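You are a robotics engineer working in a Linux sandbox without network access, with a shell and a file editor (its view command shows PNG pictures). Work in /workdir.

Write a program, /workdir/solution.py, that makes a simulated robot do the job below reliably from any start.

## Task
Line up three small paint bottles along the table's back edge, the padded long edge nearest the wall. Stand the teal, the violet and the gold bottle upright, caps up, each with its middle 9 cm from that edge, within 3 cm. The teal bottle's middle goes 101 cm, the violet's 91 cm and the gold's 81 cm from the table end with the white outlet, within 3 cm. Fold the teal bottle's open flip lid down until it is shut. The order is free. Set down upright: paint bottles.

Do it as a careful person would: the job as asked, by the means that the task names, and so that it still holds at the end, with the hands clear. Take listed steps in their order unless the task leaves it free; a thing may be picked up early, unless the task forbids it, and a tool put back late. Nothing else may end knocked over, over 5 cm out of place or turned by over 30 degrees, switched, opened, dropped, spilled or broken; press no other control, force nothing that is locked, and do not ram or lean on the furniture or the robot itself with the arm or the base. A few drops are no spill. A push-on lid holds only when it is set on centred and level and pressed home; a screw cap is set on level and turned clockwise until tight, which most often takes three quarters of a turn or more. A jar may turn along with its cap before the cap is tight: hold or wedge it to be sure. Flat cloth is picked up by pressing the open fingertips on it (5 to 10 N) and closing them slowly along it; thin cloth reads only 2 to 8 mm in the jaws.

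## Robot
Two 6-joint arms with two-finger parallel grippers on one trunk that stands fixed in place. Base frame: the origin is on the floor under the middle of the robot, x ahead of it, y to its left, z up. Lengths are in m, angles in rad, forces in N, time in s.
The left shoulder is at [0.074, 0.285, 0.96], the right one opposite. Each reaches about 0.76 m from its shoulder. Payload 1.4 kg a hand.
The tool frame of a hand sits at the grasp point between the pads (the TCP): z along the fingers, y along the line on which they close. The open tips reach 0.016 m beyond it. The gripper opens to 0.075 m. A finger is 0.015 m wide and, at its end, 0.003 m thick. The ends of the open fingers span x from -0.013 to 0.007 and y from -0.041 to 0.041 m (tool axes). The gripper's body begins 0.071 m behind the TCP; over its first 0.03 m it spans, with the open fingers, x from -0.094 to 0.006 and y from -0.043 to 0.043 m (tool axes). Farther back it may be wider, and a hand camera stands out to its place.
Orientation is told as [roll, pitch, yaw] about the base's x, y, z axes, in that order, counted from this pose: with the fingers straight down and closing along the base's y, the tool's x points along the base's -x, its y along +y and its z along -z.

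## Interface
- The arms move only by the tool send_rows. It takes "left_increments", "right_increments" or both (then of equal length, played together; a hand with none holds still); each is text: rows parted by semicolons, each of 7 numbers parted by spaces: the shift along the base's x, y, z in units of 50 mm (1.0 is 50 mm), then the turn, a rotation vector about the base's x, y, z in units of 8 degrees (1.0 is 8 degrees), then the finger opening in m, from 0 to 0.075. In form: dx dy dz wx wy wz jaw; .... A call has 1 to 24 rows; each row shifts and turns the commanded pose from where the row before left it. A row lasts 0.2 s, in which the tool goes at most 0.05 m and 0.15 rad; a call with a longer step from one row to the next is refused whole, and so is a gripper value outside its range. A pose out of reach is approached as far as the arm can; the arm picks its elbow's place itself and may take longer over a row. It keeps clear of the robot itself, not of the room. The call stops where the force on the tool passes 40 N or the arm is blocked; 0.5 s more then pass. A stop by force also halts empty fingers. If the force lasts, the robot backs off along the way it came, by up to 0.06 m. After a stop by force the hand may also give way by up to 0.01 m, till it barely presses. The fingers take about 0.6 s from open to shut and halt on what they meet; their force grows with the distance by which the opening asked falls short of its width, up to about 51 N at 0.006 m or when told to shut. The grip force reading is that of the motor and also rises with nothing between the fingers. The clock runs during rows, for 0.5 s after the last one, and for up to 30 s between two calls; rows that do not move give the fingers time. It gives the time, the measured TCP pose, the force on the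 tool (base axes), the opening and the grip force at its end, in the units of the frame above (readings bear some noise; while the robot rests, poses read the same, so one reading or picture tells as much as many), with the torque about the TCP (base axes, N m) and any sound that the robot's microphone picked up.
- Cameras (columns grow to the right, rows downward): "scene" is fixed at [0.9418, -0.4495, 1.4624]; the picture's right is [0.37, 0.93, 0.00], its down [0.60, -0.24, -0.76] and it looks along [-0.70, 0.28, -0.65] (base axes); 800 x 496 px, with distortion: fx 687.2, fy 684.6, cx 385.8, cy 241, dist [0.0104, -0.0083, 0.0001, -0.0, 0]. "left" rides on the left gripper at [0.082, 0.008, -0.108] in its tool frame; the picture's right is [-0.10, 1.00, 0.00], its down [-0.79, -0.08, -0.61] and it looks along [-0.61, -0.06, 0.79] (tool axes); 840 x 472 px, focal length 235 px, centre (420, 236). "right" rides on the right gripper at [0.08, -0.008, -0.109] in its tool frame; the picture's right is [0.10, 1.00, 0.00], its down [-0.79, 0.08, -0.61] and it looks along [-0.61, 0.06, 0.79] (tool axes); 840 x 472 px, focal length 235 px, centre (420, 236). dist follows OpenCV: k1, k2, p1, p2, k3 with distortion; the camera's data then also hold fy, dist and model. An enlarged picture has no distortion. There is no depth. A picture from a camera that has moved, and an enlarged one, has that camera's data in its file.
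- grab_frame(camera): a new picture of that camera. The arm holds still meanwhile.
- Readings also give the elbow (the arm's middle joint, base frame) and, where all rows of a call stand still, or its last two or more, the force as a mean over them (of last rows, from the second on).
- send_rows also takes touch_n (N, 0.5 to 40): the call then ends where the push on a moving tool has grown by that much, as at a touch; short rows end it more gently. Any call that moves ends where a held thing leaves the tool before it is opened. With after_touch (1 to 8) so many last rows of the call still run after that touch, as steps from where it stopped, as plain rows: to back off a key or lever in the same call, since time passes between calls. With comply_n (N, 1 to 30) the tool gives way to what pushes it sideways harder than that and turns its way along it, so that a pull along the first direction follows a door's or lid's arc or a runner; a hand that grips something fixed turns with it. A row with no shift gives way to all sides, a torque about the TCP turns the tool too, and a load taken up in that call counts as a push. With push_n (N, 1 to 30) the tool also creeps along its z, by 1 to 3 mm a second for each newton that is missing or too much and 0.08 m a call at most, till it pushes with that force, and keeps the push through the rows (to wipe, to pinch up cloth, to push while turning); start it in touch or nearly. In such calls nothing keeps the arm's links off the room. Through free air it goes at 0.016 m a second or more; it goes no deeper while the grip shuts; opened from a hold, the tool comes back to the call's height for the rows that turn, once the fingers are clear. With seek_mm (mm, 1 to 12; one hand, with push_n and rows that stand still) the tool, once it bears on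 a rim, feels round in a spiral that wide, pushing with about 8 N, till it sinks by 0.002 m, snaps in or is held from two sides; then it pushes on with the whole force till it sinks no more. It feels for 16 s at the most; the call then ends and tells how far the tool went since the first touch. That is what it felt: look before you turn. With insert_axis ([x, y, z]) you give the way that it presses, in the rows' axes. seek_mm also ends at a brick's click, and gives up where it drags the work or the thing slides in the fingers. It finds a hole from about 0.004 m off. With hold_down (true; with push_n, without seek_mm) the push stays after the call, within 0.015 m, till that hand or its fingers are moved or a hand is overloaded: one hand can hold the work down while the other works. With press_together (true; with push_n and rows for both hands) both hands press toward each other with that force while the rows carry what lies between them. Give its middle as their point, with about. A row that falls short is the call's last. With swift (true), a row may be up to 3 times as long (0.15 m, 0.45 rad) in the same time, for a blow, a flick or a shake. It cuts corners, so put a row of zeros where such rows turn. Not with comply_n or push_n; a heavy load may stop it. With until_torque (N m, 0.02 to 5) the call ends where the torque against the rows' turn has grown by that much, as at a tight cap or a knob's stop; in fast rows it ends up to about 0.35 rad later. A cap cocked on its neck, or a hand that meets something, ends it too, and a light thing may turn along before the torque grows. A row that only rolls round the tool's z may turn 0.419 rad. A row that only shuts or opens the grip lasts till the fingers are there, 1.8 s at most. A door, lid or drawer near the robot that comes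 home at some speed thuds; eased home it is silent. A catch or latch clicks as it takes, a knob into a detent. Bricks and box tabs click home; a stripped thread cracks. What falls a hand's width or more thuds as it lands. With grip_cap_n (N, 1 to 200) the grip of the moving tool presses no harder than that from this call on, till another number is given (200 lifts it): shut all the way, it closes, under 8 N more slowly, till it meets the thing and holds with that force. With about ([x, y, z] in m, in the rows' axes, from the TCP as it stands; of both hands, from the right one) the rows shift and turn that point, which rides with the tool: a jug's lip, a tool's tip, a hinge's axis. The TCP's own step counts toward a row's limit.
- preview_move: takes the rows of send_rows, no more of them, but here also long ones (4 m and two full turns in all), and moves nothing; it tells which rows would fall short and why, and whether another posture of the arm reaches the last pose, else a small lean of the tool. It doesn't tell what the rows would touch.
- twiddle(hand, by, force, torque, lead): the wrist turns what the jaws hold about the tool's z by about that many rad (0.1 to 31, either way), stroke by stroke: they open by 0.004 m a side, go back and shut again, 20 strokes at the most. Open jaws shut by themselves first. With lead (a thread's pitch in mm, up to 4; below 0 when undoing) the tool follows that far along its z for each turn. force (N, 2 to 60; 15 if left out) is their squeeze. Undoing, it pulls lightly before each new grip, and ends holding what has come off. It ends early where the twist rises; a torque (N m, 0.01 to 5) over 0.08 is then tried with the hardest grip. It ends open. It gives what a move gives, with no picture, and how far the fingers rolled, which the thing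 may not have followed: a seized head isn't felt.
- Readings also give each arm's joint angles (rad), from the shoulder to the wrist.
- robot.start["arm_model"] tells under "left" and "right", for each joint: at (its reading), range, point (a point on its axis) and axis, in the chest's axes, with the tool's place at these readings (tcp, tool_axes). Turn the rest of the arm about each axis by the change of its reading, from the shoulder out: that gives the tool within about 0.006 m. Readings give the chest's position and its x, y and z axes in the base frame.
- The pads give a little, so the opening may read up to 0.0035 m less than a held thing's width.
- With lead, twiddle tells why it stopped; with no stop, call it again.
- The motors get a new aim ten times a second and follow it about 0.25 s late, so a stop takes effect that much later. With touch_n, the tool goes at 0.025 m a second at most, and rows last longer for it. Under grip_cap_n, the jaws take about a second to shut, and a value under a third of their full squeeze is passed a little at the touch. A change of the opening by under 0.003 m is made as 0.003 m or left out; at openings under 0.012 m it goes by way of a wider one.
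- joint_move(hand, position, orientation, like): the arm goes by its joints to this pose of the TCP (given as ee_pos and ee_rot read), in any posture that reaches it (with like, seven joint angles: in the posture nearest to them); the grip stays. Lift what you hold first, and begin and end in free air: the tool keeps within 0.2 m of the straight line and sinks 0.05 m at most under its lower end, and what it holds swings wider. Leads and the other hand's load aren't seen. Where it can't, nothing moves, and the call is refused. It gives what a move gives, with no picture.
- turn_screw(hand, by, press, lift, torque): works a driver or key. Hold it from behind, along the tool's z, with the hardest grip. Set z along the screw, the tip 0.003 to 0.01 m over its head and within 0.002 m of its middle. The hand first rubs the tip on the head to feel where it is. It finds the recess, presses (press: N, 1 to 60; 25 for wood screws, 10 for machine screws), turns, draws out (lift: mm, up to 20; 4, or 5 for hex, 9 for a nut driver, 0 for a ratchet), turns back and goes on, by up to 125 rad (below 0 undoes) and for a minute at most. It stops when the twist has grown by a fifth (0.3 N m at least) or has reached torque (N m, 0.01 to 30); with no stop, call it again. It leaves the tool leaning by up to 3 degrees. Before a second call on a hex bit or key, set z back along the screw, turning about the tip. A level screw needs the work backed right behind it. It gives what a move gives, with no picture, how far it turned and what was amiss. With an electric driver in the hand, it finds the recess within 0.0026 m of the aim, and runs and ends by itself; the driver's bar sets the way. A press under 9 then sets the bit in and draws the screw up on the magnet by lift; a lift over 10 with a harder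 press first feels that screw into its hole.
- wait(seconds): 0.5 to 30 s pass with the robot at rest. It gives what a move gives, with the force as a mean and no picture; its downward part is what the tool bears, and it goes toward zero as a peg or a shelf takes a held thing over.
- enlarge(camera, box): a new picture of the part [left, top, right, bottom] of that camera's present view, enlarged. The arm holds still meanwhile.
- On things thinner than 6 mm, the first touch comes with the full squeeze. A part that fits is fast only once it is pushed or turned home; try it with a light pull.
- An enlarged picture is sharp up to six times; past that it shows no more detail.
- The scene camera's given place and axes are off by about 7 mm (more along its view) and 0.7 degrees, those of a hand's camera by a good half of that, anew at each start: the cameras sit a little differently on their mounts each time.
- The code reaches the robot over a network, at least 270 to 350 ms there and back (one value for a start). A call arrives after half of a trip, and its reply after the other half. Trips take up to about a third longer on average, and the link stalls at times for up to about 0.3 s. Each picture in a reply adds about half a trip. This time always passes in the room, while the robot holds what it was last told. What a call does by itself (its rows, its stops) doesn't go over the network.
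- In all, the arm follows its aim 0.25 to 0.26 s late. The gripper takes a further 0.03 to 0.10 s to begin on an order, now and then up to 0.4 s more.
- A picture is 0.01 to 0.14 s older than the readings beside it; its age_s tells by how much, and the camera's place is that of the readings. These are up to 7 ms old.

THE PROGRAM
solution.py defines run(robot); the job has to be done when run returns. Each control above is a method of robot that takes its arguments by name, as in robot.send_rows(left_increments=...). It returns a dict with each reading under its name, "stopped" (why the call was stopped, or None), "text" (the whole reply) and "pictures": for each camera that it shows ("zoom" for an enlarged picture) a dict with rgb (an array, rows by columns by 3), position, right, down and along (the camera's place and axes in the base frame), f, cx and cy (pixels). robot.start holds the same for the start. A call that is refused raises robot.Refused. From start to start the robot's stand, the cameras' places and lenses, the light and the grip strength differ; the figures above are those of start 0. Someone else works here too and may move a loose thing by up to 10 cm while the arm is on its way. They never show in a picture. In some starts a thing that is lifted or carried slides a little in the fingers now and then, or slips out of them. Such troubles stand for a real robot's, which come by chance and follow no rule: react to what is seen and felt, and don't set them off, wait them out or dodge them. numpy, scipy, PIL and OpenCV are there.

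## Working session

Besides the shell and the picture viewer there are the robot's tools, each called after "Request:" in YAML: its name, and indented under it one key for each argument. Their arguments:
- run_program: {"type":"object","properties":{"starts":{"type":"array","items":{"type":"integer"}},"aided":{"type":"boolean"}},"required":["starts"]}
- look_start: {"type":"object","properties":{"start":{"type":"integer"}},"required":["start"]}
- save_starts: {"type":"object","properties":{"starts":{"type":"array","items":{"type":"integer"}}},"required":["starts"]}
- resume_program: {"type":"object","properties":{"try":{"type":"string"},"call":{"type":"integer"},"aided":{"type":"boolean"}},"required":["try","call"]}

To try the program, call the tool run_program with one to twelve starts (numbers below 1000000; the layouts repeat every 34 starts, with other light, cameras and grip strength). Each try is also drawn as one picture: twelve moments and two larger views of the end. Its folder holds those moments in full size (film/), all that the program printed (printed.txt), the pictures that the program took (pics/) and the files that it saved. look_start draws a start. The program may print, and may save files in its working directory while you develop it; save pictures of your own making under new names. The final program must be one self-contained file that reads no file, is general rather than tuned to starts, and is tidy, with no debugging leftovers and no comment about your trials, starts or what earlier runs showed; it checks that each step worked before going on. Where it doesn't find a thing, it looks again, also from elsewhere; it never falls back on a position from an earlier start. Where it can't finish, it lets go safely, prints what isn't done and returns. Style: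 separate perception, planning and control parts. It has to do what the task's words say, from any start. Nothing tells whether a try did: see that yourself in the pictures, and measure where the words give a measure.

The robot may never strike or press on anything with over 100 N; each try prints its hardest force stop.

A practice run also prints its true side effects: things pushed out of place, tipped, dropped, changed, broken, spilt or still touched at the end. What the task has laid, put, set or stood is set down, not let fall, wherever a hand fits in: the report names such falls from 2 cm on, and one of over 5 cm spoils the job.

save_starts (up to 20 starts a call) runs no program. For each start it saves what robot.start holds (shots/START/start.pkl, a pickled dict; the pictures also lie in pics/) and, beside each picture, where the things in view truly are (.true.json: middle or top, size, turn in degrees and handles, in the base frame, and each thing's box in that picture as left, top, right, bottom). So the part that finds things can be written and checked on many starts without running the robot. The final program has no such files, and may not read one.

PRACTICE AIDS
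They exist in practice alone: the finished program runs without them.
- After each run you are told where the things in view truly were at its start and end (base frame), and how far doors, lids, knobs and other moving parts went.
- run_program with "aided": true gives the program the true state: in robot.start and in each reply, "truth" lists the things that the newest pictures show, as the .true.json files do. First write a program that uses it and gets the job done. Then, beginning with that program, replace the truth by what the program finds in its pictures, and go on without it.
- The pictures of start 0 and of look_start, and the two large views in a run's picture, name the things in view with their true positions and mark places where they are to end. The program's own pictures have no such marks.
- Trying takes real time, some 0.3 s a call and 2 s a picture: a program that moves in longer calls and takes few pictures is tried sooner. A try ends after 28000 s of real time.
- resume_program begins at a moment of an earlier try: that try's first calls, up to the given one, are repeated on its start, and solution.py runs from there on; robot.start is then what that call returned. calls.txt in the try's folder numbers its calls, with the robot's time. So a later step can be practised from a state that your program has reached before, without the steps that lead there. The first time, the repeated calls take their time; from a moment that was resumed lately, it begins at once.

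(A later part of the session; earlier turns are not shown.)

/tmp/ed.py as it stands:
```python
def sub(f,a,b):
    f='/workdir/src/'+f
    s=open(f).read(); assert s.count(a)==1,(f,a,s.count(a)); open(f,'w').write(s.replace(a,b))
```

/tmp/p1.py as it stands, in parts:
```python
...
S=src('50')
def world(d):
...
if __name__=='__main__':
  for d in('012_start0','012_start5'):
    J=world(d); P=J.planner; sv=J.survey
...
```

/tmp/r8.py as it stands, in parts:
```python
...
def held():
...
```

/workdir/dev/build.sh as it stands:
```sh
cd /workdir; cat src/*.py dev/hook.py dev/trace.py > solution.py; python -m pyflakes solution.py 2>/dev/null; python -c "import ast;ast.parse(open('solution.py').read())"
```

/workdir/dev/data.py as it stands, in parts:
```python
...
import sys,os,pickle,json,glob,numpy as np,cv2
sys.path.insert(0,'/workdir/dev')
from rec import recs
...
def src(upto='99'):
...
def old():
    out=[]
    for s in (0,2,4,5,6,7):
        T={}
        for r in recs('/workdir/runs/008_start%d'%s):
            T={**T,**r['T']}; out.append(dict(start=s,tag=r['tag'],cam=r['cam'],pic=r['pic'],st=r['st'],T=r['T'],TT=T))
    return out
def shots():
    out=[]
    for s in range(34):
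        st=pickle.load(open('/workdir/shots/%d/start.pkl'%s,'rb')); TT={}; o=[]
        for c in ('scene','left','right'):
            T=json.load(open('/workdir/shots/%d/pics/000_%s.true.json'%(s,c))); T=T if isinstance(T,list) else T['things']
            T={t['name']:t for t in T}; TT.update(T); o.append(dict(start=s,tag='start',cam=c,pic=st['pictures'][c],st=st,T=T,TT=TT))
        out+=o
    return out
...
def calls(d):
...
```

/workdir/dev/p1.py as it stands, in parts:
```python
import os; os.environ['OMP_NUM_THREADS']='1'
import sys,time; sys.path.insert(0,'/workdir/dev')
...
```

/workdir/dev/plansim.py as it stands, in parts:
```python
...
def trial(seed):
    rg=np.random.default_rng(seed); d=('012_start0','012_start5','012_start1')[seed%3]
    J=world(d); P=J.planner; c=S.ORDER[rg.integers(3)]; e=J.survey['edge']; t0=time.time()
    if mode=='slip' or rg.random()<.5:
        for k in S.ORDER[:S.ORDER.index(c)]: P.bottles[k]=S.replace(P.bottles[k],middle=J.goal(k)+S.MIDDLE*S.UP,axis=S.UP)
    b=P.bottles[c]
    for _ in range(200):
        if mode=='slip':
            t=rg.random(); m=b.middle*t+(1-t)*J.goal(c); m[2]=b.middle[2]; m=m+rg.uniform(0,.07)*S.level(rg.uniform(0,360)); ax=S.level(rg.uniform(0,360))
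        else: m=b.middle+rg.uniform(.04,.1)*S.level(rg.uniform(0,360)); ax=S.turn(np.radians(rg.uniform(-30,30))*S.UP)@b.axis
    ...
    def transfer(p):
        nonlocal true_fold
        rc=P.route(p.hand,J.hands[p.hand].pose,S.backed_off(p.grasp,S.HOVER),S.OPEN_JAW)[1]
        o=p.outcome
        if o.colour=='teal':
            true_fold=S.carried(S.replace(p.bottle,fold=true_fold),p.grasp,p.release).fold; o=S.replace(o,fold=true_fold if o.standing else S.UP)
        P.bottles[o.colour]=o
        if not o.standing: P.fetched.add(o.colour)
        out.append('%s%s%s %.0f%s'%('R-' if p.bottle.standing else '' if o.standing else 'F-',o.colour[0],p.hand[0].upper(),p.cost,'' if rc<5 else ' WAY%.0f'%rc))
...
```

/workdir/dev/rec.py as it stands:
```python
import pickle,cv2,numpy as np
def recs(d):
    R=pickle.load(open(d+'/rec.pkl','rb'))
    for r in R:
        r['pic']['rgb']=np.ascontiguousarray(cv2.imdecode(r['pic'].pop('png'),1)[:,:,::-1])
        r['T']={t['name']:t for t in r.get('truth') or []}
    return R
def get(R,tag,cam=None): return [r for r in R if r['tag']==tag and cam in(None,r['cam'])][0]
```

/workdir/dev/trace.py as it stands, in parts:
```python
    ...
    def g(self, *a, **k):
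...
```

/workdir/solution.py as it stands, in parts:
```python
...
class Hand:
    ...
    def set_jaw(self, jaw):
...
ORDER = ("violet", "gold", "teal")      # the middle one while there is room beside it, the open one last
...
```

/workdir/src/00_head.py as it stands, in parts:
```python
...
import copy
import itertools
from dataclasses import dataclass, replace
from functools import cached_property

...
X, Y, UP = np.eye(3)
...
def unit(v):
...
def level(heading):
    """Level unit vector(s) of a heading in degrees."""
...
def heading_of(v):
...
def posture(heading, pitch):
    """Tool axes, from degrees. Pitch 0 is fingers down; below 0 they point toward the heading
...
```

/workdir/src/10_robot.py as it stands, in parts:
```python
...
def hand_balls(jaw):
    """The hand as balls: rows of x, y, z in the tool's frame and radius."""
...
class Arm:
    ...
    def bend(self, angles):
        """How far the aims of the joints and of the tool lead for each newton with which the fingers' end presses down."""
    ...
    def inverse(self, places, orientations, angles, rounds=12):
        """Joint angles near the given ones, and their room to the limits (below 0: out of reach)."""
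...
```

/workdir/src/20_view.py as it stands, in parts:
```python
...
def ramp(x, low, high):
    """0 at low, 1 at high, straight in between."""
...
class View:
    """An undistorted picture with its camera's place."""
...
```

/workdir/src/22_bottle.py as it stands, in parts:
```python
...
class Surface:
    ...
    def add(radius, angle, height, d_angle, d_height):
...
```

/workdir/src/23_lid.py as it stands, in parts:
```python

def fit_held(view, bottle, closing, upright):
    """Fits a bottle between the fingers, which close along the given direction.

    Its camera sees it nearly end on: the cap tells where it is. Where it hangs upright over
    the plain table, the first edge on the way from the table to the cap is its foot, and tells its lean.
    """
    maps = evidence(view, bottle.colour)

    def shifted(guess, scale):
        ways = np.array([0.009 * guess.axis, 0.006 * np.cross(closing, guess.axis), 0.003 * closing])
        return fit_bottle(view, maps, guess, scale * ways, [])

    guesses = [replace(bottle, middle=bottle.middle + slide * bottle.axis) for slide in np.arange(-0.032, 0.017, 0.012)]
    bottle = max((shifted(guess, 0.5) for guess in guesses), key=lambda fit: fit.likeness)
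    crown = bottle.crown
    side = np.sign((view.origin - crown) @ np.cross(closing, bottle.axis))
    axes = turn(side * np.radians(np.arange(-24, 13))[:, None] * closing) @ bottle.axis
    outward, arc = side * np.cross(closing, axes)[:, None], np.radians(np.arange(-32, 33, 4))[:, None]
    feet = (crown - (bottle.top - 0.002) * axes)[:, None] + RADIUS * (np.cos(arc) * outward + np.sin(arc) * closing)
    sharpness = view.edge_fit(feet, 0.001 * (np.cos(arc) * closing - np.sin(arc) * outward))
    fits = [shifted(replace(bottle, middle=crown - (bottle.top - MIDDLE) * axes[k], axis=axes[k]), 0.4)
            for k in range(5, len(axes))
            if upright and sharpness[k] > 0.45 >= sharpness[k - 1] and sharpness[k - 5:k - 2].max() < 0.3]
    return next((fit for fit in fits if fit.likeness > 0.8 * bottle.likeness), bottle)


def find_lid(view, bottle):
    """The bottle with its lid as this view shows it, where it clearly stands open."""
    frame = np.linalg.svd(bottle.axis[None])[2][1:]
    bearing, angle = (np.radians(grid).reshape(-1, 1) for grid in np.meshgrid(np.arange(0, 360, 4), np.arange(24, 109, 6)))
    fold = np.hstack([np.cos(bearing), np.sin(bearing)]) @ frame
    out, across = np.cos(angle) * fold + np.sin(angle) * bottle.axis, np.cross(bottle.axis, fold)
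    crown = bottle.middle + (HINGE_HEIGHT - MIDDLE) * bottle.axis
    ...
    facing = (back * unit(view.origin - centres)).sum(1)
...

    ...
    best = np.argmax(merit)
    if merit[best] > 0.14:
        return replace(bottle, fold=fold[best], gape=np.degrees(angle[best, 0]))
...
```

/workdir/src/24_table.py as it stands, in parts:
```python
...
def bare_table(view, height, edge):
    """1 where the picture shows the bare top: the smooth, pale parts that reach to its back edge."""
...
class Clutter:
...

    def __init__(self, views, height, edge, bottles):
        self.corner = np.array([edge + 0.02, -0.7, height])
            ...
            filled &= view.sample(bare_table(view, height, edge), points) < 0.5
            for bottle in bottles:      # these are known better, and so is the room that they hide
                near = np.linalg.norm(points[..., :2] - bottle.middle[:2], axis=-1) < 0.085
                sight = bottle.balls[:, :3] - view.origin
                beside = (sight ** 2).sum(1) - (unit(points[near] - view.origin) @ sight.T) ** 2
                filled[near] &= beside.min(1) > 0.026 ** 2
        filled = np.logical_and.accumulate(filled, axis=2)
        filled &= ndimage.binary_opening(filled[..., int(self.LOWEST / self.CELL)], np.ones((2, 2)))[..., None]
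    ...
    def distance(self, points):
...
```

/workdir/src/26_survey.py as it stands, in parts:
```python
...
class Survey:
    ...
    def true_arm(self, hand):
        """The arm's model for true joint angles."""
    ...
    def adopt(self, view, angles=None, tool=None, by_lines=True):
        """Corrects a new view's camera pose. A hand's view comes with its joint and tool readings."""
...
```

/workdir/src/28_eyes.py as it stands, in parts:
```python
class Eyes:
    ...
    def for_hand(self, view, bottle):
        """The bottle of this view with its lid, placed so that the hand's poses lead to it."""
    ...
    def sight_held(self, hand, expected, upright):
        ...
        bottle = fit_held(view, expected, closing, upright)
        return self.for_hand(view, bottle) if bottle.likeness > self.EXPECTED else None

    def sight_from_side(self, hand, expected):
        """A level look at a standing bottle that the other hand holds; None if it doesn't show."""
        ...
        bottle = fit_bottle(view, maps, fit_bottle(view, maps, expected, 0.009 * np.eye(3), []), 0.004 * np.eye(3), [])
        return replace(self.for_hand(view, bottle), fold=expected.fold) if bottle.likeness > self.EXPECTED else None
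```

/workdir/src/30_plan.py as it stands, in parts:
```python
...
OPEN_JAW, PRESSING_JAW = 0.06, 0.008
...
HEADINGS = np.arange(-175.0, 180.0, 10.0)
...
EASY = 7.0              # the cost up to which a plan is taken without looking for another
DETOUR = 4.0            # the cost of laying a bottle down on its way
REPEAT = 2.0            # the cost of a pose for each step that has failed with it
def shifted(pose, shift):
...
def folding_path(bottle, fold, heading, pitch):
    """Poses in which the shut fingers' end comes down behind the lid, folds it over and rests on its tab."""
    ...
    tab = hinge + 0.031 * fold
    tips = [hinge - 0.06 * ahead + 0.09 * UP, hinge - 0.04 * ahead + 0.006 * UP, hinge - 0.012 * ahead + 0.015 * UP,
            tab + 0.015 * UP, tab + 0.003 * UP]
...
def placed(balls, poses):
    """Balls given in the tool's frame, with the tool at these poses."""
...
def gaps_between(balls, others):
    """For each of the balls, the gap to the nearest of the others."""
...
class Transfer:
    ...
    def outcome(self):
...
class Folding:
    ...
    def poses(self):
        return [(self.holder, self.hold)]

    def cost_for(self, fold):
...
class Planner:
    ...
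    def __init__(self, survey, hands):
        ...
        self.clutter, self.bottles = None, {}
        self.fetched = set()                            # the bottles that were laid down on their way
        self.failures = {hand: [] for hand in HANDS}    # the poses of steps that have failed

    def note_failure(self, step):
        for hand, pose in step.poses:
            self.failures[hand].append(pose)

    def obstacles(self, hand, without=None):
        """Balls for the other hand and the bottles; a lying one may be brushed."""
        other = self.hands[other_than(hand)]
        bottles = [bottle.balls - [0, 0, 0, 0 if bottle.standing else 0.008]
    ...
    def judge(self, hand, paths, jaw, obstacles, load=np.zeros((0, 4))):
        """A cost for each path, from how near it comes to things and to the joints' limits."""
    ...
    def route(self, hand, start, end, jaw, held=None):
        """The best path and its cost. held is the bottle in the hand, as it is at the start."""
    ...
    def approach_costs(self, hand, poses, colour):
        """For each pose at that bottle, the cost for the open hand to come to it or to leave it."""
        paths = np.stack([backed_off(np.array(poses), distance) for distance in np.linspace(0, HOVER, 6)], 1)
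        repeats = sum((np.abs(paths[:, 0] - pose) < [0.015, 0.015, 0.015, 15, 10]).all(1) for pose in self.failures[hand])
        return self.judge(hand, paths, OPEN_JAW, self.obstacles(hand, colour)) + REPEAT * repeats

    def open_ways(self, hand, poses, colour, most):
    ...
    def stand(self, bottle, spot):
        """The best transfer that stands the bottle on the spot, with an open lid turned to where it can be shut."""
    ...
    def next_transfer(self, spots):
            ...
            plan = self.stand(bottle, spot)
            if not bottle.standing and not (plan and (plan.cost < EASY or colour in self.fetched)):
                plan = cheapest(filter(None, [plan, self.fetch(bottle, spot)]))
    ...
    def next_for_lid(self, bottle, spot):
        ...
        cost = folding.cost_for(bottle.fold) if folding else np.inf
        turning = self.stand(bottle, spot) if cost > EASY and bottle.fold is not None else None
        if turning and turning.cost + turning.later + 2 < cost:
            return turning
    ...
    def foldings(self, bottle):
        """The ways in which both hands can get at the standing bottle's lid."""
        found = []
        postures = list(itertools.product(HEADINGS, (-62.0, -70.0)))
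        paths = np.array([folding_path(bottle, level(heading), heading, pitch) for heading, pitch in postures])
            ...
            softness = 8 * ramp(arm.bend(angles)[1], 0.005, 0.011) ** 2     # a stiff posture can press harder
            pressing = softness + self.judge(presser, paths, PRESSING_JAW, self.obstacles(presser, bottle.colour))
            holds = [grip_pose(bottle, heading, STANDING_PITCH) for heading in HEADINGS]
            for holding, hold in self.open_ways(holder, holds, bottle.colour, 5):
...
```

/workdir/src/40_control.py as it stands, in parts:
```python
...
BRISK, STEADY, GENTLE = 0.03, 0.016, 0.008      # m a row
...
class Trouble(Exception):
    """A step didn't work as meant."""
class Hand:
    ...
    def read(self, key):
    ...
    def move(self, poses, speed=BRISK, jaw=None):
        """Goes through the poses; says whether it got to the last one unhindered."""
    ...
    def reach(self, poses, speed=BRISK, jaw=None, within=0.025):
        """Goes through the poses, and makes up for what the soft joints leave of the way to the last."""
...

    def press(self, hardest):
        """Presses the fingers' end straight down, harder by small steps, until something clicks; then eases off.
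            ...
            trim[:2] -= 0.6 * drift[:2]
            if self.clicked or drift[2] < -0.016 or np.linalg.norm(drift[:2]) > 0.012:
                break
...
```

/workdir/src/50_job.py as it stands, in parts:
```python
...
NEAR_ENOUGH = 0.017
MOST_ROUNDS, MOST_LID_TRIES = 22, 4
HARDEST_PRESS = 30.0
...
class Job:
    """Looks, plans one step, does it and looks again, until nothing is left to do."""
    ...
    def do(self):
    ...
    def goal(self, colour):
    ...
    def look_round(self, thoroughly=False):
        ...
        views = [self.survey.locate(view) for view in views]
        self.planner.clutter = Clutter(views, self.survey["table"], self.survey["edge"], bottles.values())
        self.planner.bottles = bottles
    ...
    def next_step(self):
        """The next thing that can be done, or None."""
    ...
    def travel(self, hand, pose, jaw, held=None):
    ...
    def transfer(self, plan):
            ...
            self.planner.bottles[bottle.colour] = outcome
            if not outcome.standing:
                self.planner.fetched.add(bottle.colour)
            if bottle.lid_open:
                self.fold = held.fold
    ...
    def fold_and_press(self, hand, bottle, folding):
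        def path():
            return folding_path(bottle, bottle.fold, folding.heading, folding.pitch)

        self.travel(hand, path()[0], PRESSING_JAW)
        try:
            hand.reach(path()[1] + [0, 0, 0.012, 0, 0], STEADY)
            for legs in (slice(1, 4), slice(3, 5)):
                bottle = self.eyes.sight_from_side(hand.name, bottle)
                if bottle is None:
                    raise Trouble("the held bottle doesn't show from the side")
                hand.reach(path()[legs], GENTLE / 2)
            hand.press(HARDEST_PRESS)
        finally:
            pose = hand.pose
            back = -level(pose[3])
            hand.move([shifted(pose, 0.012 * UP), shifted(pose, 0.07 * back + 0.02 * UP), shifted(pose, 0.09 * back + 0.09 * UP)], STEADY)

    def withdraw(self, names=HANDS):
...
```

View /workdir/my/a.png

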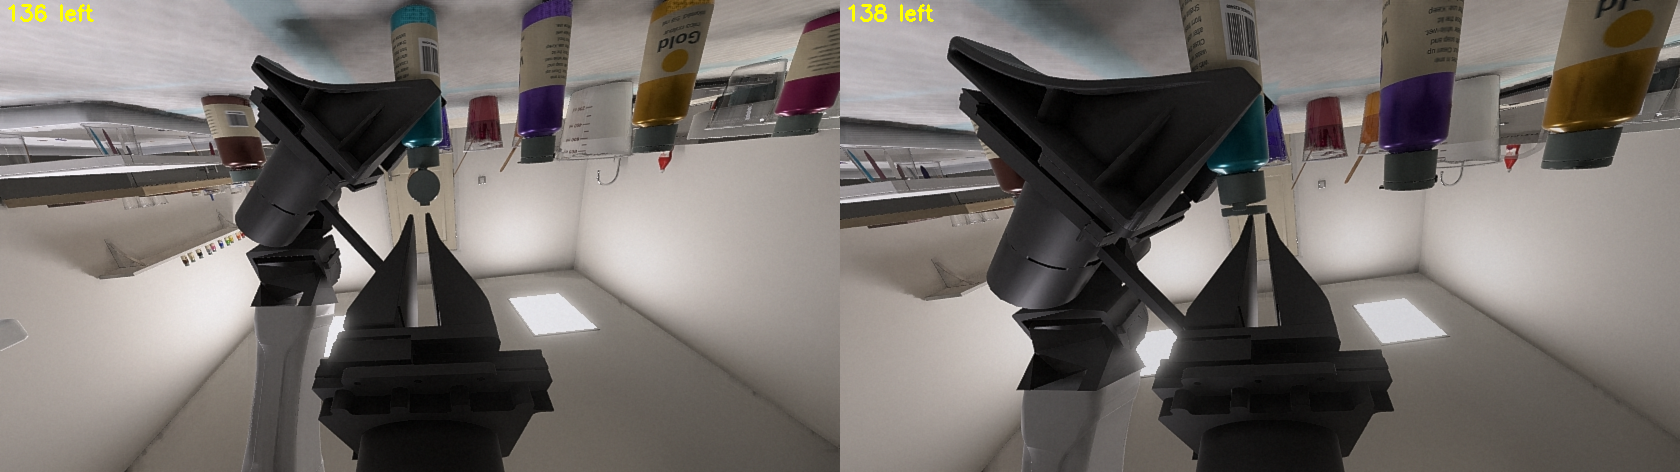

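```bash
cd /workdir && cat > /tmp/fo.py <<'E'
import sys; sys.path.insert(0,'/tmp')
from p1 import *
for d in ('012_start0','012_start5','012_start1'):
    J=world(d); P=J.planner
    for k in S.ORDER: P.bottles[k]=S.replace(P.bottles[k],middle=J.goal(k)+S.MIDDLE*S.UP,axis=S.UP)
    b=P.bottles['teal']; print(d,J.goal('teal'))
    F=P.foldings(b); best={}
    for f in F:
        key=(f.presser,f.heading)
        if key not in best or f.cost<best[key].cost: best[key]=f
    for key,f in sorted(best.items()):
        path=S.folding_path(b,S.level(f.heading),f.heading,f.pitch); arm=J.survey.true_arm(f.presser)
        ang,room=arm.inverse(path[:,:3],S.posture(path[:,3],path[:,4]),np.tile(arm.home,(len(path),1)),40)
        give=arm.bend(ang)[1][-1]
        jd=P.judge(f.presser,path[None],S.PRESSING_JAW,P.obstacles(f.presser,'teal'))[0]
        hold=P.approach_costs(f.holder,[f.hold],'teal')[0]; soft=8*S.ramp(give,.005,.011)**2
        if f.cost<9: print('  %s %4d p%d cost %.1f = soft %.1f (%.0f N) + judge %.1f (room %.2f) + hold %.1f @%d + near %.1f'%(*key,f.pitch,f.cost,soft,.125/give,jd,room.min(),hold,f.hold[3],f.cost-soft-jd-hold))
E
python /tmp/fo.py
```

```text
012_start0 [ 0.352 -0.151  0.765]
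  left -115 p-70 cost 2.7 = soft 0.8 (18 N) + judge 1.2 (room 0.32) + hold 0.2 @-95 + near 0.5
  left -105 p-62 cost 6.4 = soft 1.5 (16 N) + judge 3.1 (room 0.55) + hold 0.2 @-95 + near 1.6
  left  -55 p-70 cost 8.8 = soft 8.0 (11 N) + judge 0.1 (room 0.65) + hold 0.2 @-75 + near 0.5
  left  -45 p-70 cost 8.4 = soft 7.6 (12 N) + judge 0.0 (room 0.69) + hold 0.2 @-75 + near 0.7
  left  -35 p-70 cost 6.9 = soft 5.8 (12 N) + judge 0.0 (room 0.77) + hold 0.2 @-75 + near 0.9
  left  -25 p-70 cost 5.3 = soft 3.9 (14 N) + judge 0.0 (room 0.72) + hold 0.2 @-75 + near 1.3
  left  -15 p-70 cost 4.1 = soft 2.2 (15 N) + judge 0.0 (room 0.53) + hold 0.2 @-75 + near 1.7
  left   -5 p-70 cost 3.5 = soft 1.1 (17 N) + judge 0.0 (room 0.40) + hold 0.2 @-75 + near 2.2
  left    5 p-70 cost 3.8 = soft 0.6 (19 N) + judge 0.0 (room 0.33) + hold 0.2 @-75 + near 2.9
012_start5 [ 0.353 -0.098  0.76 ]
  left -115 p-70 cost 2.3 = soft 0.2 (21 N) + judge 1.3 (room 0.28) + hold 0.2 @-85 + near 0.7
  left -105 p-62 cost 5.7 = soft 0.6 (19 N) + judge 3.1 (room 0.48) + hold 0.2 @-85 + near 1.9
  left  -75 p-62 cost 8.4 = soft 3.7 (14 N) + judge 3.1 (room 0.62) + hold 0.2 @-75 + near 1.4
  left  -65 p-62 cost 7.4 = soft 4.8 (13 N) + judge 0.8 (room 0.55) + hold 0.4 @-65 + near 1.4
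  left  -55 p-70 cost 7.0 = soft 6.2 (12 N) + judge 0.1 (room 0.41) + hold 0.2 @-75 + near 0.5
  left  -45 p-70 cost 6.5 = soft 5.7 (12 N) + judge 0.0 (room 0.43) + hold 0.2 @-75 + near 0.7
  left  -35 p-70 cost 5.3 = soft 4.3 (13 N) + judge 0.0 (room 0.50) + hold 0.4 @-65 + near 0.7
  left  -25 p-70 cost 3.9 = soft 2.6 (15 N) + judge 0.0 (room 0.62) + hold 0.4 @-65 + near 0.9
  left  -15 p-70 cost 2.9 = soft 1.3 (17 N) + judge 0.0 (room 0.54) + hold 0.4 @-65 + near 1.3
  left   -5 p-70 cost 2.5 = soft 0.5 (19 N) + judge 0.0 (room 0.41) + hold 0.4 @-65 + near 1.7
  left    5 p-70 cost 2.8 = soft 0.2 (21 N) + judge 0.0 (room 0.35) + hold 0.4 @-65 + near 2.2
012_start1 [ 0.402 -0.096  0.762]
  left -115 p-70 cost 2.6 = soft 0.4 (20 N) + judge 1.4 (room 0.23) + hold 0.2 @-85 + near 0.7
  left -105 p-62 cost 5.8 = soft 0.7 (18 N) + judge 3.1 (room 0.49) + hold 0.2 @-85 + near 1.9
  left  -75 p-62 cost 8.7 = soft 4.0 (13 N) + judge 3.1 (room 0.82) + hold 0.2 @-75 + near 1.4
  left  -65 p-62 cost 8.0 = soft 5.4 (13 N) + judge 0.8 (room 0.73) + hold 0.2 @-75 + near 1.6
  left  -55 p-70 cost 8.2 = soft 7.4 (12 N) + judge 0.1 (room 0.56) + hold 0.2 @-75 + near 0.5
  left  -45 p-70 cost 8.2 = soft 7.4 (12 N) + judge 0.0 (room 0.56) + hold 0.2 @-75 + near 0.7
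  left  -35 p-70 cost 7.3 = soft 6.2 (12 N) + judge 0.0 (room 0.61) + hold 0.2 @-75 + near 0.9
  left  -25 p-70 cost 5.9 = soft 4.4 (13 N) + judge 0.0 (room 0.71) + hold 0.2 @-75 + near 1.3
  left  -15 p-70 cost 4.5 = soft 2.7 (15 N) + judge 0.0 (room 0.62) + hold 0.2 @-75 + near 1.7
  left   -5 p-70 cost 3.8 = soft 1.3 (17 N) + judge 0.0 (room 0.45) + hold 0.2 @-75 + near 2.2
  left    5 p-70 cost 3.7 = soft 0.6 (19 N) + judge 0.0 (room 0.34) + hold 0.2 @-75 + near 2.9
  left   15 p-70 cost 5.0 = soft 0.4 (20 N) + judge 0.5 (room 0.18) + hold 1.3 @-65 + near 2.9
```

```bash
cd /workdir && sed -n 1,60p dev/data.py | grep -n -A12 "def calls" ; cat > dev/replay.py <<'E'
import os; os.environ['OMP_NUM_THREADS']='1'
import sys; sys.path.insert(0,'/workdir/dev')
from data import *
class Stop(BaseException): pass
def replay(S,d,upto):
    C=calls('/workdir/runs/'+d)
    def dec(r):
        r=dict(r); r['pictures']={c:dict(p,rgb=p['rgb'] if 'rgb' in p else cv2.imdecode(p['png'],1)[:,:,::-1]) for c,p in r['pictures'].items()}; return r
    class R:
        start=dec(C[0][2]); n=0
        class Refused(Exception): pass
        def __getattr__(s,name):
            def call(**kw):
                s.n+=1
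                if s.n>upto: raise Stop()
                assert C[s.n][0]==name,(s.n,name,C[s.n][0]); return dec(C[s.n][2])
            return call
    J=S.Job(R())
    try: J.do()
    except Stop: pass
    return J
E
cat > /tmp/fo2.py <<'E'
import sys; sys.path.insert(0,'/workdir/dev')
from replay import *
S=src('50'); np.set_printoptions(precision=3,suppress=True,linewidth=200)
def go(a):
    J=replay(S,*a); P=J.planner; out=[str(a)+str(np.degrees(J.survey['left joints']))]
    b=S.replace(P.bottles['teal'],middle=J.goal('teal')+S.MIDDLE*S.UP,axis=S.UP)
    for pitch in (-62.,-66.,-70.):
      for h in (-125.,-120.,-115.,-110.,-105.):
        path=S.folding_path(b,S.level(h),h,pitch); arm=J.survey.true_arm('left')
        ang,room=arm.inverse(path[:,:3],S.posture(path[:,3],path[:,4]),np.tile(arm.home,(len(path),1)),40)
        balls=S.placed(S.hand_balls(S.PRESSING_JAW),path); g=S.gaps_between(balls,P.obstacles('left','teal')); c=P.clutter.distance(balls[...,:3])-balls[...,3]
        out.append('%d %d judge %.1f room %s gap %.3f clutter %.3f over %.3f'%(pitch,h,P.judge('left',path[None],S.PRESSING_JAW,P.obstacles('left','teal'))[0],room.round(2),g.min(),c.min(),(balls[:,4:,2]-balls[:,4:,3]).min()-J.survey['table']))
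    return '\n'.join(out)
from multiprocessing import Pool
with Pool(2) as Q: print('\n'.join(Q.map(go,[('020_start13',99),('021_start999001',101)])))
E
python /tmp/fo2.py
```

```text
53:def calls(d):
54-    f=open('/workdir/runs/%s/calls.pkl'%d if not d.startswith(('/','runs')) else d+'/calls.pkl','rb'); out=[]
55-    while True:
56-        try: n,kw,r=pickle.load(f)
57-        except EOFError: return out
58-        if isinstance(r,dict):
59-            for p in r['pictures'].values(): p['rgb']=np.ascontiguousarray(cv2.imdecode(p.pop('png'),1)[:,:,::-1])
60-        out.append((n,kw,r))
('020_start13', 99)[ 0.184 -0.065 -0.166 -1.779  0.125  0.211]
-62 -125 judge 102.2 room [-1.   -1.   -1.    0.17  0.22] gap 0.031 clutter 0.097 over 0.072
-62 -120 judge 102.8 room [-1.    0.16  0.28  0.46  0.46] gap 0.023 clutter 0.110 over 0.072
-62 -115 judge 3.3 room [0.04 0.45 0.46 0.49 0.49] gap 0.015 clutter 0.122 over 0.072
-62 -110 judge 3.0 room [0.36 0.47 0.49 0.52 0.52] gap 0.007 clutter 0.137 over 0.072
-62 -105 judge 99.1 room [0.49 0.5  0.53 0.57 0.57] gap 0.001 clutter 0.152 over 0.072
-66 -125 judge 102.3 room [-1.   -1.   -1.    0.16  0.21] gap 0.030 clutter 0.087 over 0.061
-66 -120 judge 103.0 room [-1.    0.11  0.27  0.39  0.39] gap 0.021 clutter 0.104 over 0.061
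-66 -115 judge 103.6 room [0.04 0.38 0.39 0.42 0.42] gap 0.013 clutter 0.118 over 0.061
-66 -110 judge 3.4 room [0.39 0.4  0.42 0.46 0.46] gap 0.005 clutter 0.134 over 0.061
-66 -105 judge 115.6 room [0.41 0.43 0.46 0.51 0.51] gap -0.002 clutter 0.136 over 0.061
-70 -125 judge 102.4 room [-1.   -1.   -1.    0.13  0.18] gap 0.028 clutter 0.077 over 0.051
-70 -120 judge 103.2 room [-1.    0.04  0.24  0.32  0.32] gap 0.020 clutter 0.093 over 0.051
-70 -115 judge 104.2 room [0.01 0.31 0.32 0.35 0.35] gap 0.011 clutter 0.106 over 0.051
-70 -110 judge 90.7 room [0.32 0.33 0.35 0.39 0.39] gap 0.003 clutter 0.122 over 0.051
-70 -105 judge 130.2 room [0.34 0.36 0.4  0.45 0.45] gap -0.005 clutter 0.119 over 0.051
('021_start999001', 101)[ 0.108 -0.235 -0.22  -2.105 -0.042  0.222]
-62 -125 judge 284.7 room [-1.   -1.   -1.    0.14  0.19] gap 0.032 clutter -0.015 over 0.072
-62 -120 judge 237.7 room [-1.    0.13  0.25  0.46  0.46] gap 0.023 clutter -0.006 over 0.072
-62 -115 judge 196.7 room [0.01 0.45 0.47 0.49 0.49] gap 0.015 clutter 0.002 over 0.072
-62 -110 judge 3.4 room [0.34 0.47 0.49 0.53 0.53] gap 0.007 clutter 0.010 over 0.072
-62 -105 judge 106.4 room [0.49 0.5  0.53 0.58 0.58] gap -0.000 clutter 0.018 over 0.072
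-66 -125 judge 281.7 room [-1.   -1.   -1.    0.13  0.18] gap 0.031 clutter -0.015 over 0.061
-66 -120 judge 243.4 room [-1.    0.08  0.24  0.39  0.39] gap 0.022 clutter -0.007 over 0.061
-66 -115 judge 198.5 room [0.01 0.39 0.39 0.42 0.42] gap 0.014 clutter 0.002 over 0.061
-66 -110 judge 3.6 room [0.38 0.4  0.42 0.46 0.46] gap 0.005 clutter 0.010 over 0.061
-66 -105 judge 116.9 room [0.42 0.43 0.46 0.51 0.51] gap -0.002 clutter 0.019 over 0.061
-70 -125 judge 285.5 room [-1.   -1.   -1.    0.09  0.14] gap 0.030 clutter -0.016 over 0.051
-70 -120 judge 238.7 room [-1.    0.    0.21  0.32  0.32] gap 0.021 clutter -0.006 over 0.051
-70 -115 judge 191.4 room [-1.    0.32  0.32  0.35  0.35] gap 0.012 clutter 0.003 over 0.051
-70 -110 judge 4.0 room [0.32 0.33 0.35 0.39 0.39] gap 0.003 clutter 0.012 over 0.051
-70 -105 judge 131.5 room [0.35 0.36 0.4  0.45 0.45] gap -0.005 clutter 0.019 over 0.051
```

```bash
cd /workdir && cat > /tmp/cl.py <<'E'
import sys; sys.path.insert(0,'/workdir/dev')
from replay import *
S=src('50')
J=replay(S,'021_start999001',101); P=J.planner; D=P.clutter.distances[20:-20,20:-20,20:-20]
H=(D<0).sum(2)*.008
img=cv2.applyColorMap(np.uint8(np.clip(H/.25,0,1)*255),cv2.COLORMAP_JET); img[H==0]=255
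img=cv2.resize(img,None,fx=5,fy=5,interpolation=cv2.INTER_NEAREST)
for b in P.bottles.values(): cv2.circle(img,tuple(int(v) for v in ((b.middle-P.clutter.corner)[1::-1]/.008*5)),10,(0,0,0),2)
C=calls('021_start999001'); v=S.View(C[101][2]['pictures']['scene']); v=J.survey.adopt(v)
B=S.bare_table(v,J.survey['table'],J.survey['edge']); im=v.rgb[:,:,::-1].copy(); im[B<.5]=im[B<.5]//2+np.uint8([0,0,100])
cv2.imwrite('my/a.png',np.vstack([img,cv2.copyMakeBorder(im,0,0,0,img.shape[1]-im.shape[1],0)]))
E
python /tmp/cl.py
```

```text
(no output)
```

View /workdir/my/a.png

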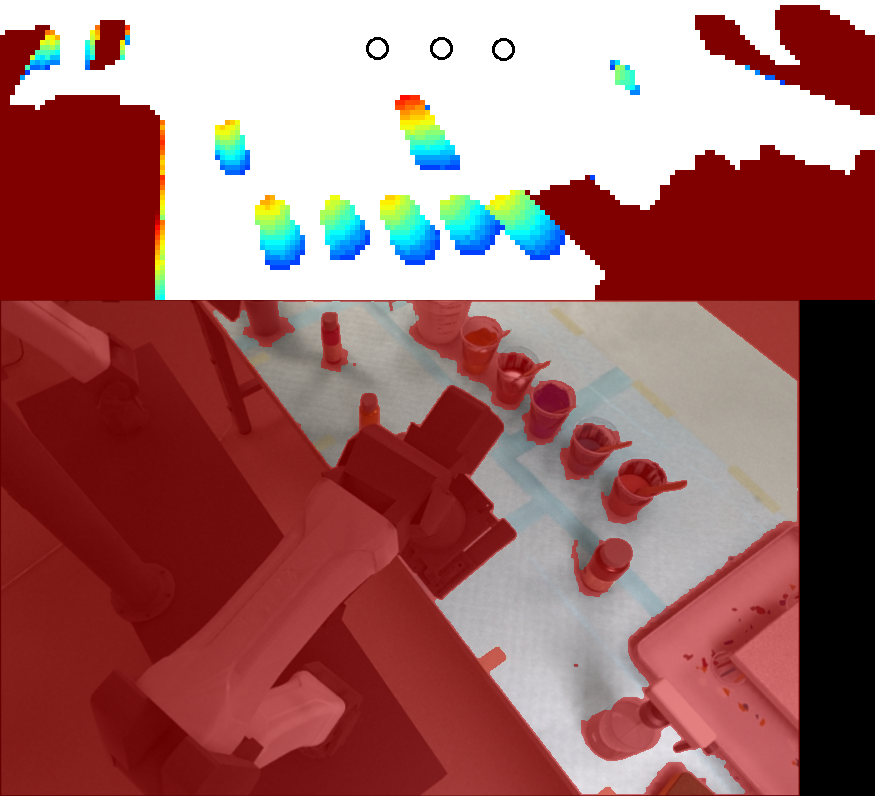

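```bash
cd /workdir && python - <<'E'
import sys; sys.path.insert(0,'/tmp')
from ed import sub
# end-on gating
sub('23_lid.py','''def fit_held(view, bottle, closing, upright):
    """Fits a bottle between the fingers, which close along the given direction.

    Its camera sees it nearly end on: the cap tells where it is. Where it hangs upright over
    the plain table, the first edge on the way from the table to the cap is its foot, and tells its lean.
    """''','''def sees_end_on(view, bottle):
    return unit(view.origin - bottle.crown) @ bottle.axis > 0.6


def fit_held(view, bottle, closing, upright):
    """Fits a bottle between the fingers, which close along the given direction.

    Seen end on, the cap tells where it is. Where it then hangs upright over the plain table,
    the first edge on the way from the table to the cap is its foot, and tells its lean.
    """''')
sub('23_lid.py','''    crown = bottle.crown
    side =''','''    if not (upright and sees_end_on(view, bottle)):
        return bottle
    crown = bottle.crown
    side =''')
sub('23_lid.py','''            for k in range(5, len(axes))
            if upright and sharpness[k]''','''            for k in range(5, len(axes)) if sharpness[k]''')
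sub('23_lid.py','''    """The bottle with its lid as this view shows it, where it clearly stands open."""''','''    """The bottle with its lid as this view shows it, where it clearly stands open. From the side it can't be told."""''')
sub('23_lid.py','    if merit[best] > 0.14:','    if merit[best] > 0.14 and sees_end_on(view, bottle):')
sub('28_eyes.py','return replace(self.for_hand(view, bottle), fold=expected.fold) if','return self.for_hand(view, bottle) if')
# clutter history
sub('24_table.py','''    def __init__(self, views, height, edge, bottles):''','''    def __init__(self, views, height, edge, bottles, earlier=None):''')
sub('24_table.py','''            for bottle in bottles:      # these are known better, and so is the room that they hide
                near = np.linalg.norm(points[..., :2] - bottle.middle[:2], axis=-1) < 0.085
                sight = bottle.balls[:, :3] - view.origin
                beside = (sight ** 2).sum(1) - (unit(points[near] - view.origin) @ sight.T) ** 2
                filled[near] &= beside.min(1) > 0.026 ** 2
''','''        was_free = earlier is not None and earlier.distance(points) > 0
        for view, bottle in itertools.product(views, bottles):      # what a bottle hides is free near it, and where it was
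            unsure = filled & (was_free | (np.linalg.norm(points[..., :2] - bottle.middle[:2], axis=-1) < 0.085))
            sight = bottle.balls[:, :3] - view.origin
            beside = (sight ** 2).sum(1) - (unit(points[unsure] - view.origin) @ sight.T) ** 2
            filled[unsure] = beside.min(1) > 0.026 ** 2
''')
sub('50_job.py','self.survey["edge"], bottles.values())','self.survey["edge"], bottles.values(), self.planner.clutter)')
# waypoint
sub('30_plan.py','hinge - 0.06 * ahead + 0.09 * UP,','hinge - 0.045 * ahead + 0.06 * UP,')
sub('50_job.py','''            hand.press(HARDEST_PRESS)
        finally:
            pose = hand.pose
            back = -level(pose[3])
            hand.move([shifted(pose, 0.012 * UP), shifted(pose, 0.07 * back + 0.02 * UP), shifted(pose, 0.09 * back + 0.09 * UP)], STEADY)
''','''            hand.press(HARDEST_PRESS, lowest=path()[-1, 2] - 0.018)
        finally:
            hand.move([shifted(hand.pose, 0.012 * UP), shifted(path()[1], 0.018 * UP), path()[0]], STEADY)
''')
sub('50_job.py','''        def path():
            return folding_path(bottle, bottle.fold, folding.heading, folding.pitch)

        self.travel(hand, path()[0], PRESSING_JAW)
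        try:
            hand.reach(path()[1] + [0, 0, 0.012, 0, 0], STEADY)
            for legs in (slice(1, 4), slice(3, 5)):
                bottle = self.eyes.sight_from_side(hand.name, bottle)
                if bottle is None:
                    raise Trouble("the held bottle doesn't show from the side")
                hand.reach(path()[legs], GENTLE / 2)
            hand.press(HARDEST_PRESS, lowest=path()[-1, 2] - 0.018)
        finally:
            hand.move([shifted(hand.pose, 0.012 * UP), shifted(path()[1], 0.018 * UP), path()[0]], STEADY)
''','''        path = folding_path(bottle, bottle.fold, folding.heading, folding.pitch)
        self.travel(hand, path[0], PRESSING_JAW)
        try:
            hand.reach(shifted(path[1], 0.012 * UP), STEADY)
            for legs in (slice(1, 4), slice(3, 5)):
                bottle = self.eyes.sight_from_side(hand.name, bottle)
                if bottle is None:
                    raise Trouble("the held bottle doesn't show from the side")
                path = folding_path(bottle, bottle.fold, folding.heading, folding.pitch)
                hand.reach(path[legs], GENTLE / 2)
            hand.press(HARDEST_PRESS, lowest=path[-1, 2] - 0.018)
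        finally:
            hand.move([shifted(hand.pose, 0.012 * UP), shifted(path[1], 0.018 * UP), path[0]], STEADY)
''')
sub('40_control.py','def press(self, hardest):','def press(self, hardest, lowest):')
sub('40_control.py','if self.clicked or drift[2] < -0.016 or','if self.clicked or self.pose[2] < lowest or')
# counters and repeats
sub('00_head.py','import itertools\n','import itertools\nfrom collections import Counter\n')
sub('30_plan.py','''        self.fetched = set()                            # the bottles that were laid down on their way''','''        self.moves = Counter()                          # how often each bottle was set down''')
sub('30_plan.py','not (plan and (plan.cost < EASY or colour in self.fetched)):','not (plan and plan.cost < EASY * (1 + self.moves[colour])):')
sub('30_plan.py','''        turning = self.stand(bottle, spot) if cost > EASY and bottle.fold is not None else None
''','''        hard = cost > EASY * max(self.moves[bottle.colour], 1)
        turning = self.stand(bottle, spot) if hard and bottle.fold is not None else None
''')
sub('50_job.py','''            if not outcome.standing:
                self.planner.fetched.add(bottle.colour)
''','''            self.planner.moves[bottle.colour] += 1
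''')
sub('30_plan.py','''    def note_failure(self, step):
        for hand, pose in step.poses:
            self.failures[hand].append(pose)
''','''    def note_failure(self, step):
        for hand, pose in step.poses:
            self.failures[hand].append(pose)

    def repeat_costs(self, hand, poses):
        return sum(REPEAT * (np.abs(poses - failed) < [0.015, 0.015, 0.015, 15, 10]).all(1) for failed in self.failures[hand])
''')
sub('30_plan.py','''        repeats = sum((np.abs(paths[:, 0] - pose) < [0.015, 0.015, 0.015, 15, 10]).all(1) for pose in self.failures[hand])
        return self.judge(hand, paths, OPEN_JAW, self.obstacles(hand, colour)) + REPEAT * repeats
''','''        return self.judge(hand, paths, OPEN_JAW, self.obstacles(hand, colour)) + self.repeat_costs(hand, paths[:, 0])
''')
sub('30_plan.py','''        return [(self.holder, self.hold)]
''','''        pressing = folding_path(self.bottle, level(self.heading), self.heading, self.pitch)[-1]
        return [(self.holder, self.hold), (self.presser, pressing)]
''')
sub('30_plan.py','''            pressing = softness + self.judge(presser, paths, PRESSING_JAW, self.obstacles(presser, bottle.colour))
''','''            pressing = self.judge(presser, paths, PRESSING_JAW, self.obstacles(presser, bottle.colour))
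            pressing += softness + self.repeat_costs(presser, ends)
''')
sub('30_plan.py','postures = list(itertools.product(HEADINGS, (-62.0, -70.0)))','postures = list(itertools.product(np.arange(-175.0, 180.0, 5.0), (-62.0, -70.0)))')
sub('50_job.py','MOST_ROUNDS, MOST_LID_TRIES = 22, 4','MOST_ROUNDS, MOST_LID_TRIES = 22, 5')
s=open('/workdir/dev/plansim.py').read().replace("if not o.standing: P.fetched.add(o.colour)","P.moves[o.colour]+=1"); open('/workdir/dev/plansim.py','w').write(s)
E
cat > /tmp/fo3.py <<'E'
import sys; sys.path.insert(0,'/workdir/dev')
from replay import *
S=src('50'); np.set_printoptions(precision=3,suppress=True,linewidth=200)
def go(a):
    J=replay(S,*a); P=J.planner; out=[str(a)]
    b=P.bottles['teal']; best={}
    for f in P.foldings(S.replace(b,middle=J.goal('teal')+S.MIDDLE*S.UP,axis=S.UP)):
        if f.heading not in best or f.cost<best[f.heading].cost: best[f.heading]=f
    out.append(' '.join('%d/%d:%.1f'%(h,f.pitch,f.cost) for h,f in sorted(best.items()) if f.cost<8))
    st=J.next_step(); out.append(str((st.cost,st.later,st.hand,st.grasp,st.release) if isinstance(st,S.Transfer) else (st.cost,st.heading,S.heading_of(b.fold))))
    return '\n'.join(out)
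from multiprocessing import Pool
with Pool(2) as Q: print('\n'.join(Q.map(go,[('020_start13',73),('020_start13',99),('021_start999001',75),('021_start999001',101)])))
E
python /tmp/fo3.py
```

```text
('020_start13', 73)
-115/-70:3.8 -110/-62:5.7 -75/-62:7.8 -70/-62:7.6 -65/-62:7.8 -30/-70:7.5 -25/-70:6.7 -20/-70:5.9 -15/-70:5.2 -10/-70:4.7 -5/-70:4.3 0/-70:4.0 5/-70:4.0 10/-70:4.2 15/-70:4.6
(np.float64(0.7412295099454057), np.float64(6.786931526299485), 'right', array([  0.539,  -0.161,   0.779,   2.473, -40.   ]), array([  0.399,  -0.101,   0.817, -85.   ,  50.   ]))
('020_start13', 99)
-115/-70:3.8 -110/-62:5.7 -75/-62:7.8 -70/-62:7.6 -65/-62:7.8 -30/-70:7.5 -25/-70:6.7 -20/-70:6.0 -15/-70:5.2 -10/-70:4.7 -5/-70:4.3 0/-70:4.0 5/-70:4.0 10/-70:4.2 15/-70:4.8
(np.float64(0.2), np.float64(4.102659514526049), 'right', array([  0.407,  -0.097,   0.817,  65.   , -50.   ]), array([  0.399,  -0.098,   0.817,  25.   , -50.   ]))
('021_start999001', 75)
-115/-70:3.8 -110/-70:5.1 -70/-70:7.9 -65/-70:7.9 -30/-70:7.9 -25/-70:7.1 -20/-70:6.3 -15/-70:5.6 -10/-70:5.0 -5/-70:4.6 0/-70:4.4 5/-70:4.3 10/-70:4.5
(np.float64(0.6615386036093842), np.float64(6.750739918492589), 'right', array([  0.541,  -0.163,   0.779,   2.106, -40.   ]), array([  0.4  ,  -0.1  ,   0.816, -85.   ,  50.   ]))
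('021_start999001', 101)
-115/-70:3.8 -110/-70:5.1 -70/-70:7.9 -65/-70:7.9 -30/-70:7.9 -25/-70:7.1 -20/-70:6.3 -15/-70:5.6 -10/-70:5.0 -5/-70:4.6 0/-70:4.4 5/-70:4.4 10/-70:4.5
(np.float64(0.2), np.float64(4.024736970044397), 'right', array([  0.408,  -0.097,   0.816,  65.   , -50.   ]), array([  0.4  ,  -0.098,   0.816,  25.   , -50.   ]))
```

```bash
cd /workdir && python - <<'E'
import sys; sys.path.insert(0,'/tmp')
from ed import sub
sub('30_plan.py','turning.cost + turning.later + 2 < cost','turning.cost + turning.later + DETOUR < cost')
sub('30_plan.py','# the cost of laying a bottle down on its way','# the cost of taking a bottle up once more')
E
cat > dev/fault.py <<'E'


# ---- dev only: lets one or two bottles go in mid carry, to exercise the recovery ----
_travel = Job.travel
_rg = None
def _faulty(self, hand, pose, jaw, held=None):
    global _rg, _todo
    if _rg is None:
        _rg = np.random.default_rng(int(self.start_pictures['scene']['rgb'].sum()))
        _todo = {'teal': _rg.integers(3, 14), ORDER[_rg.integers(2)]: _rg.integers(3, 14)}
    if held and held.colour in _todo:
        k = _todo.pop(held.colour)
        path, cost = self.planner.route(hand.name, hand.pose, pose, jaw, held)
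        hand.reach(path[1:k], STEADY, jaw); hand.set_jaw(0.045); print('FAULT', held.colour, k, hand.pose)
        raise Trouble('fault')
    _travel(self, hand, pose, jaw, held)
Job.travel = _faulty
E
sh dev/build.sh && cat dev/fault.py >> solution.py && python dev/plansim.py slip 'range(6)'
```

```text
0 teal at 0.13 -0.12 hd  113: tR 4 | lid 2@-120 [1s]
1 gold at 0.25 0.14 hd  -68: gL 6 | tR 1 | lid 5@-120 [2s]
2 teal at 0.18 -0.09 hd   36: tR 1 | R-tR 1 | lid 3@-115 [5s]
3 teal at 0.08 -0.14 hd -146: F-tR 6 | tR 2 | R-tR 0 | lid 4@0 [8s]
4 teal at 0.22 -0.10 hd   39: tR 1 | R-tR 0 | lid 3@0 [4s]
5 teal at 0.20 -0.12 hd -161: F-tR 5 | tL 2 | lid 5@-15 [5s]
```

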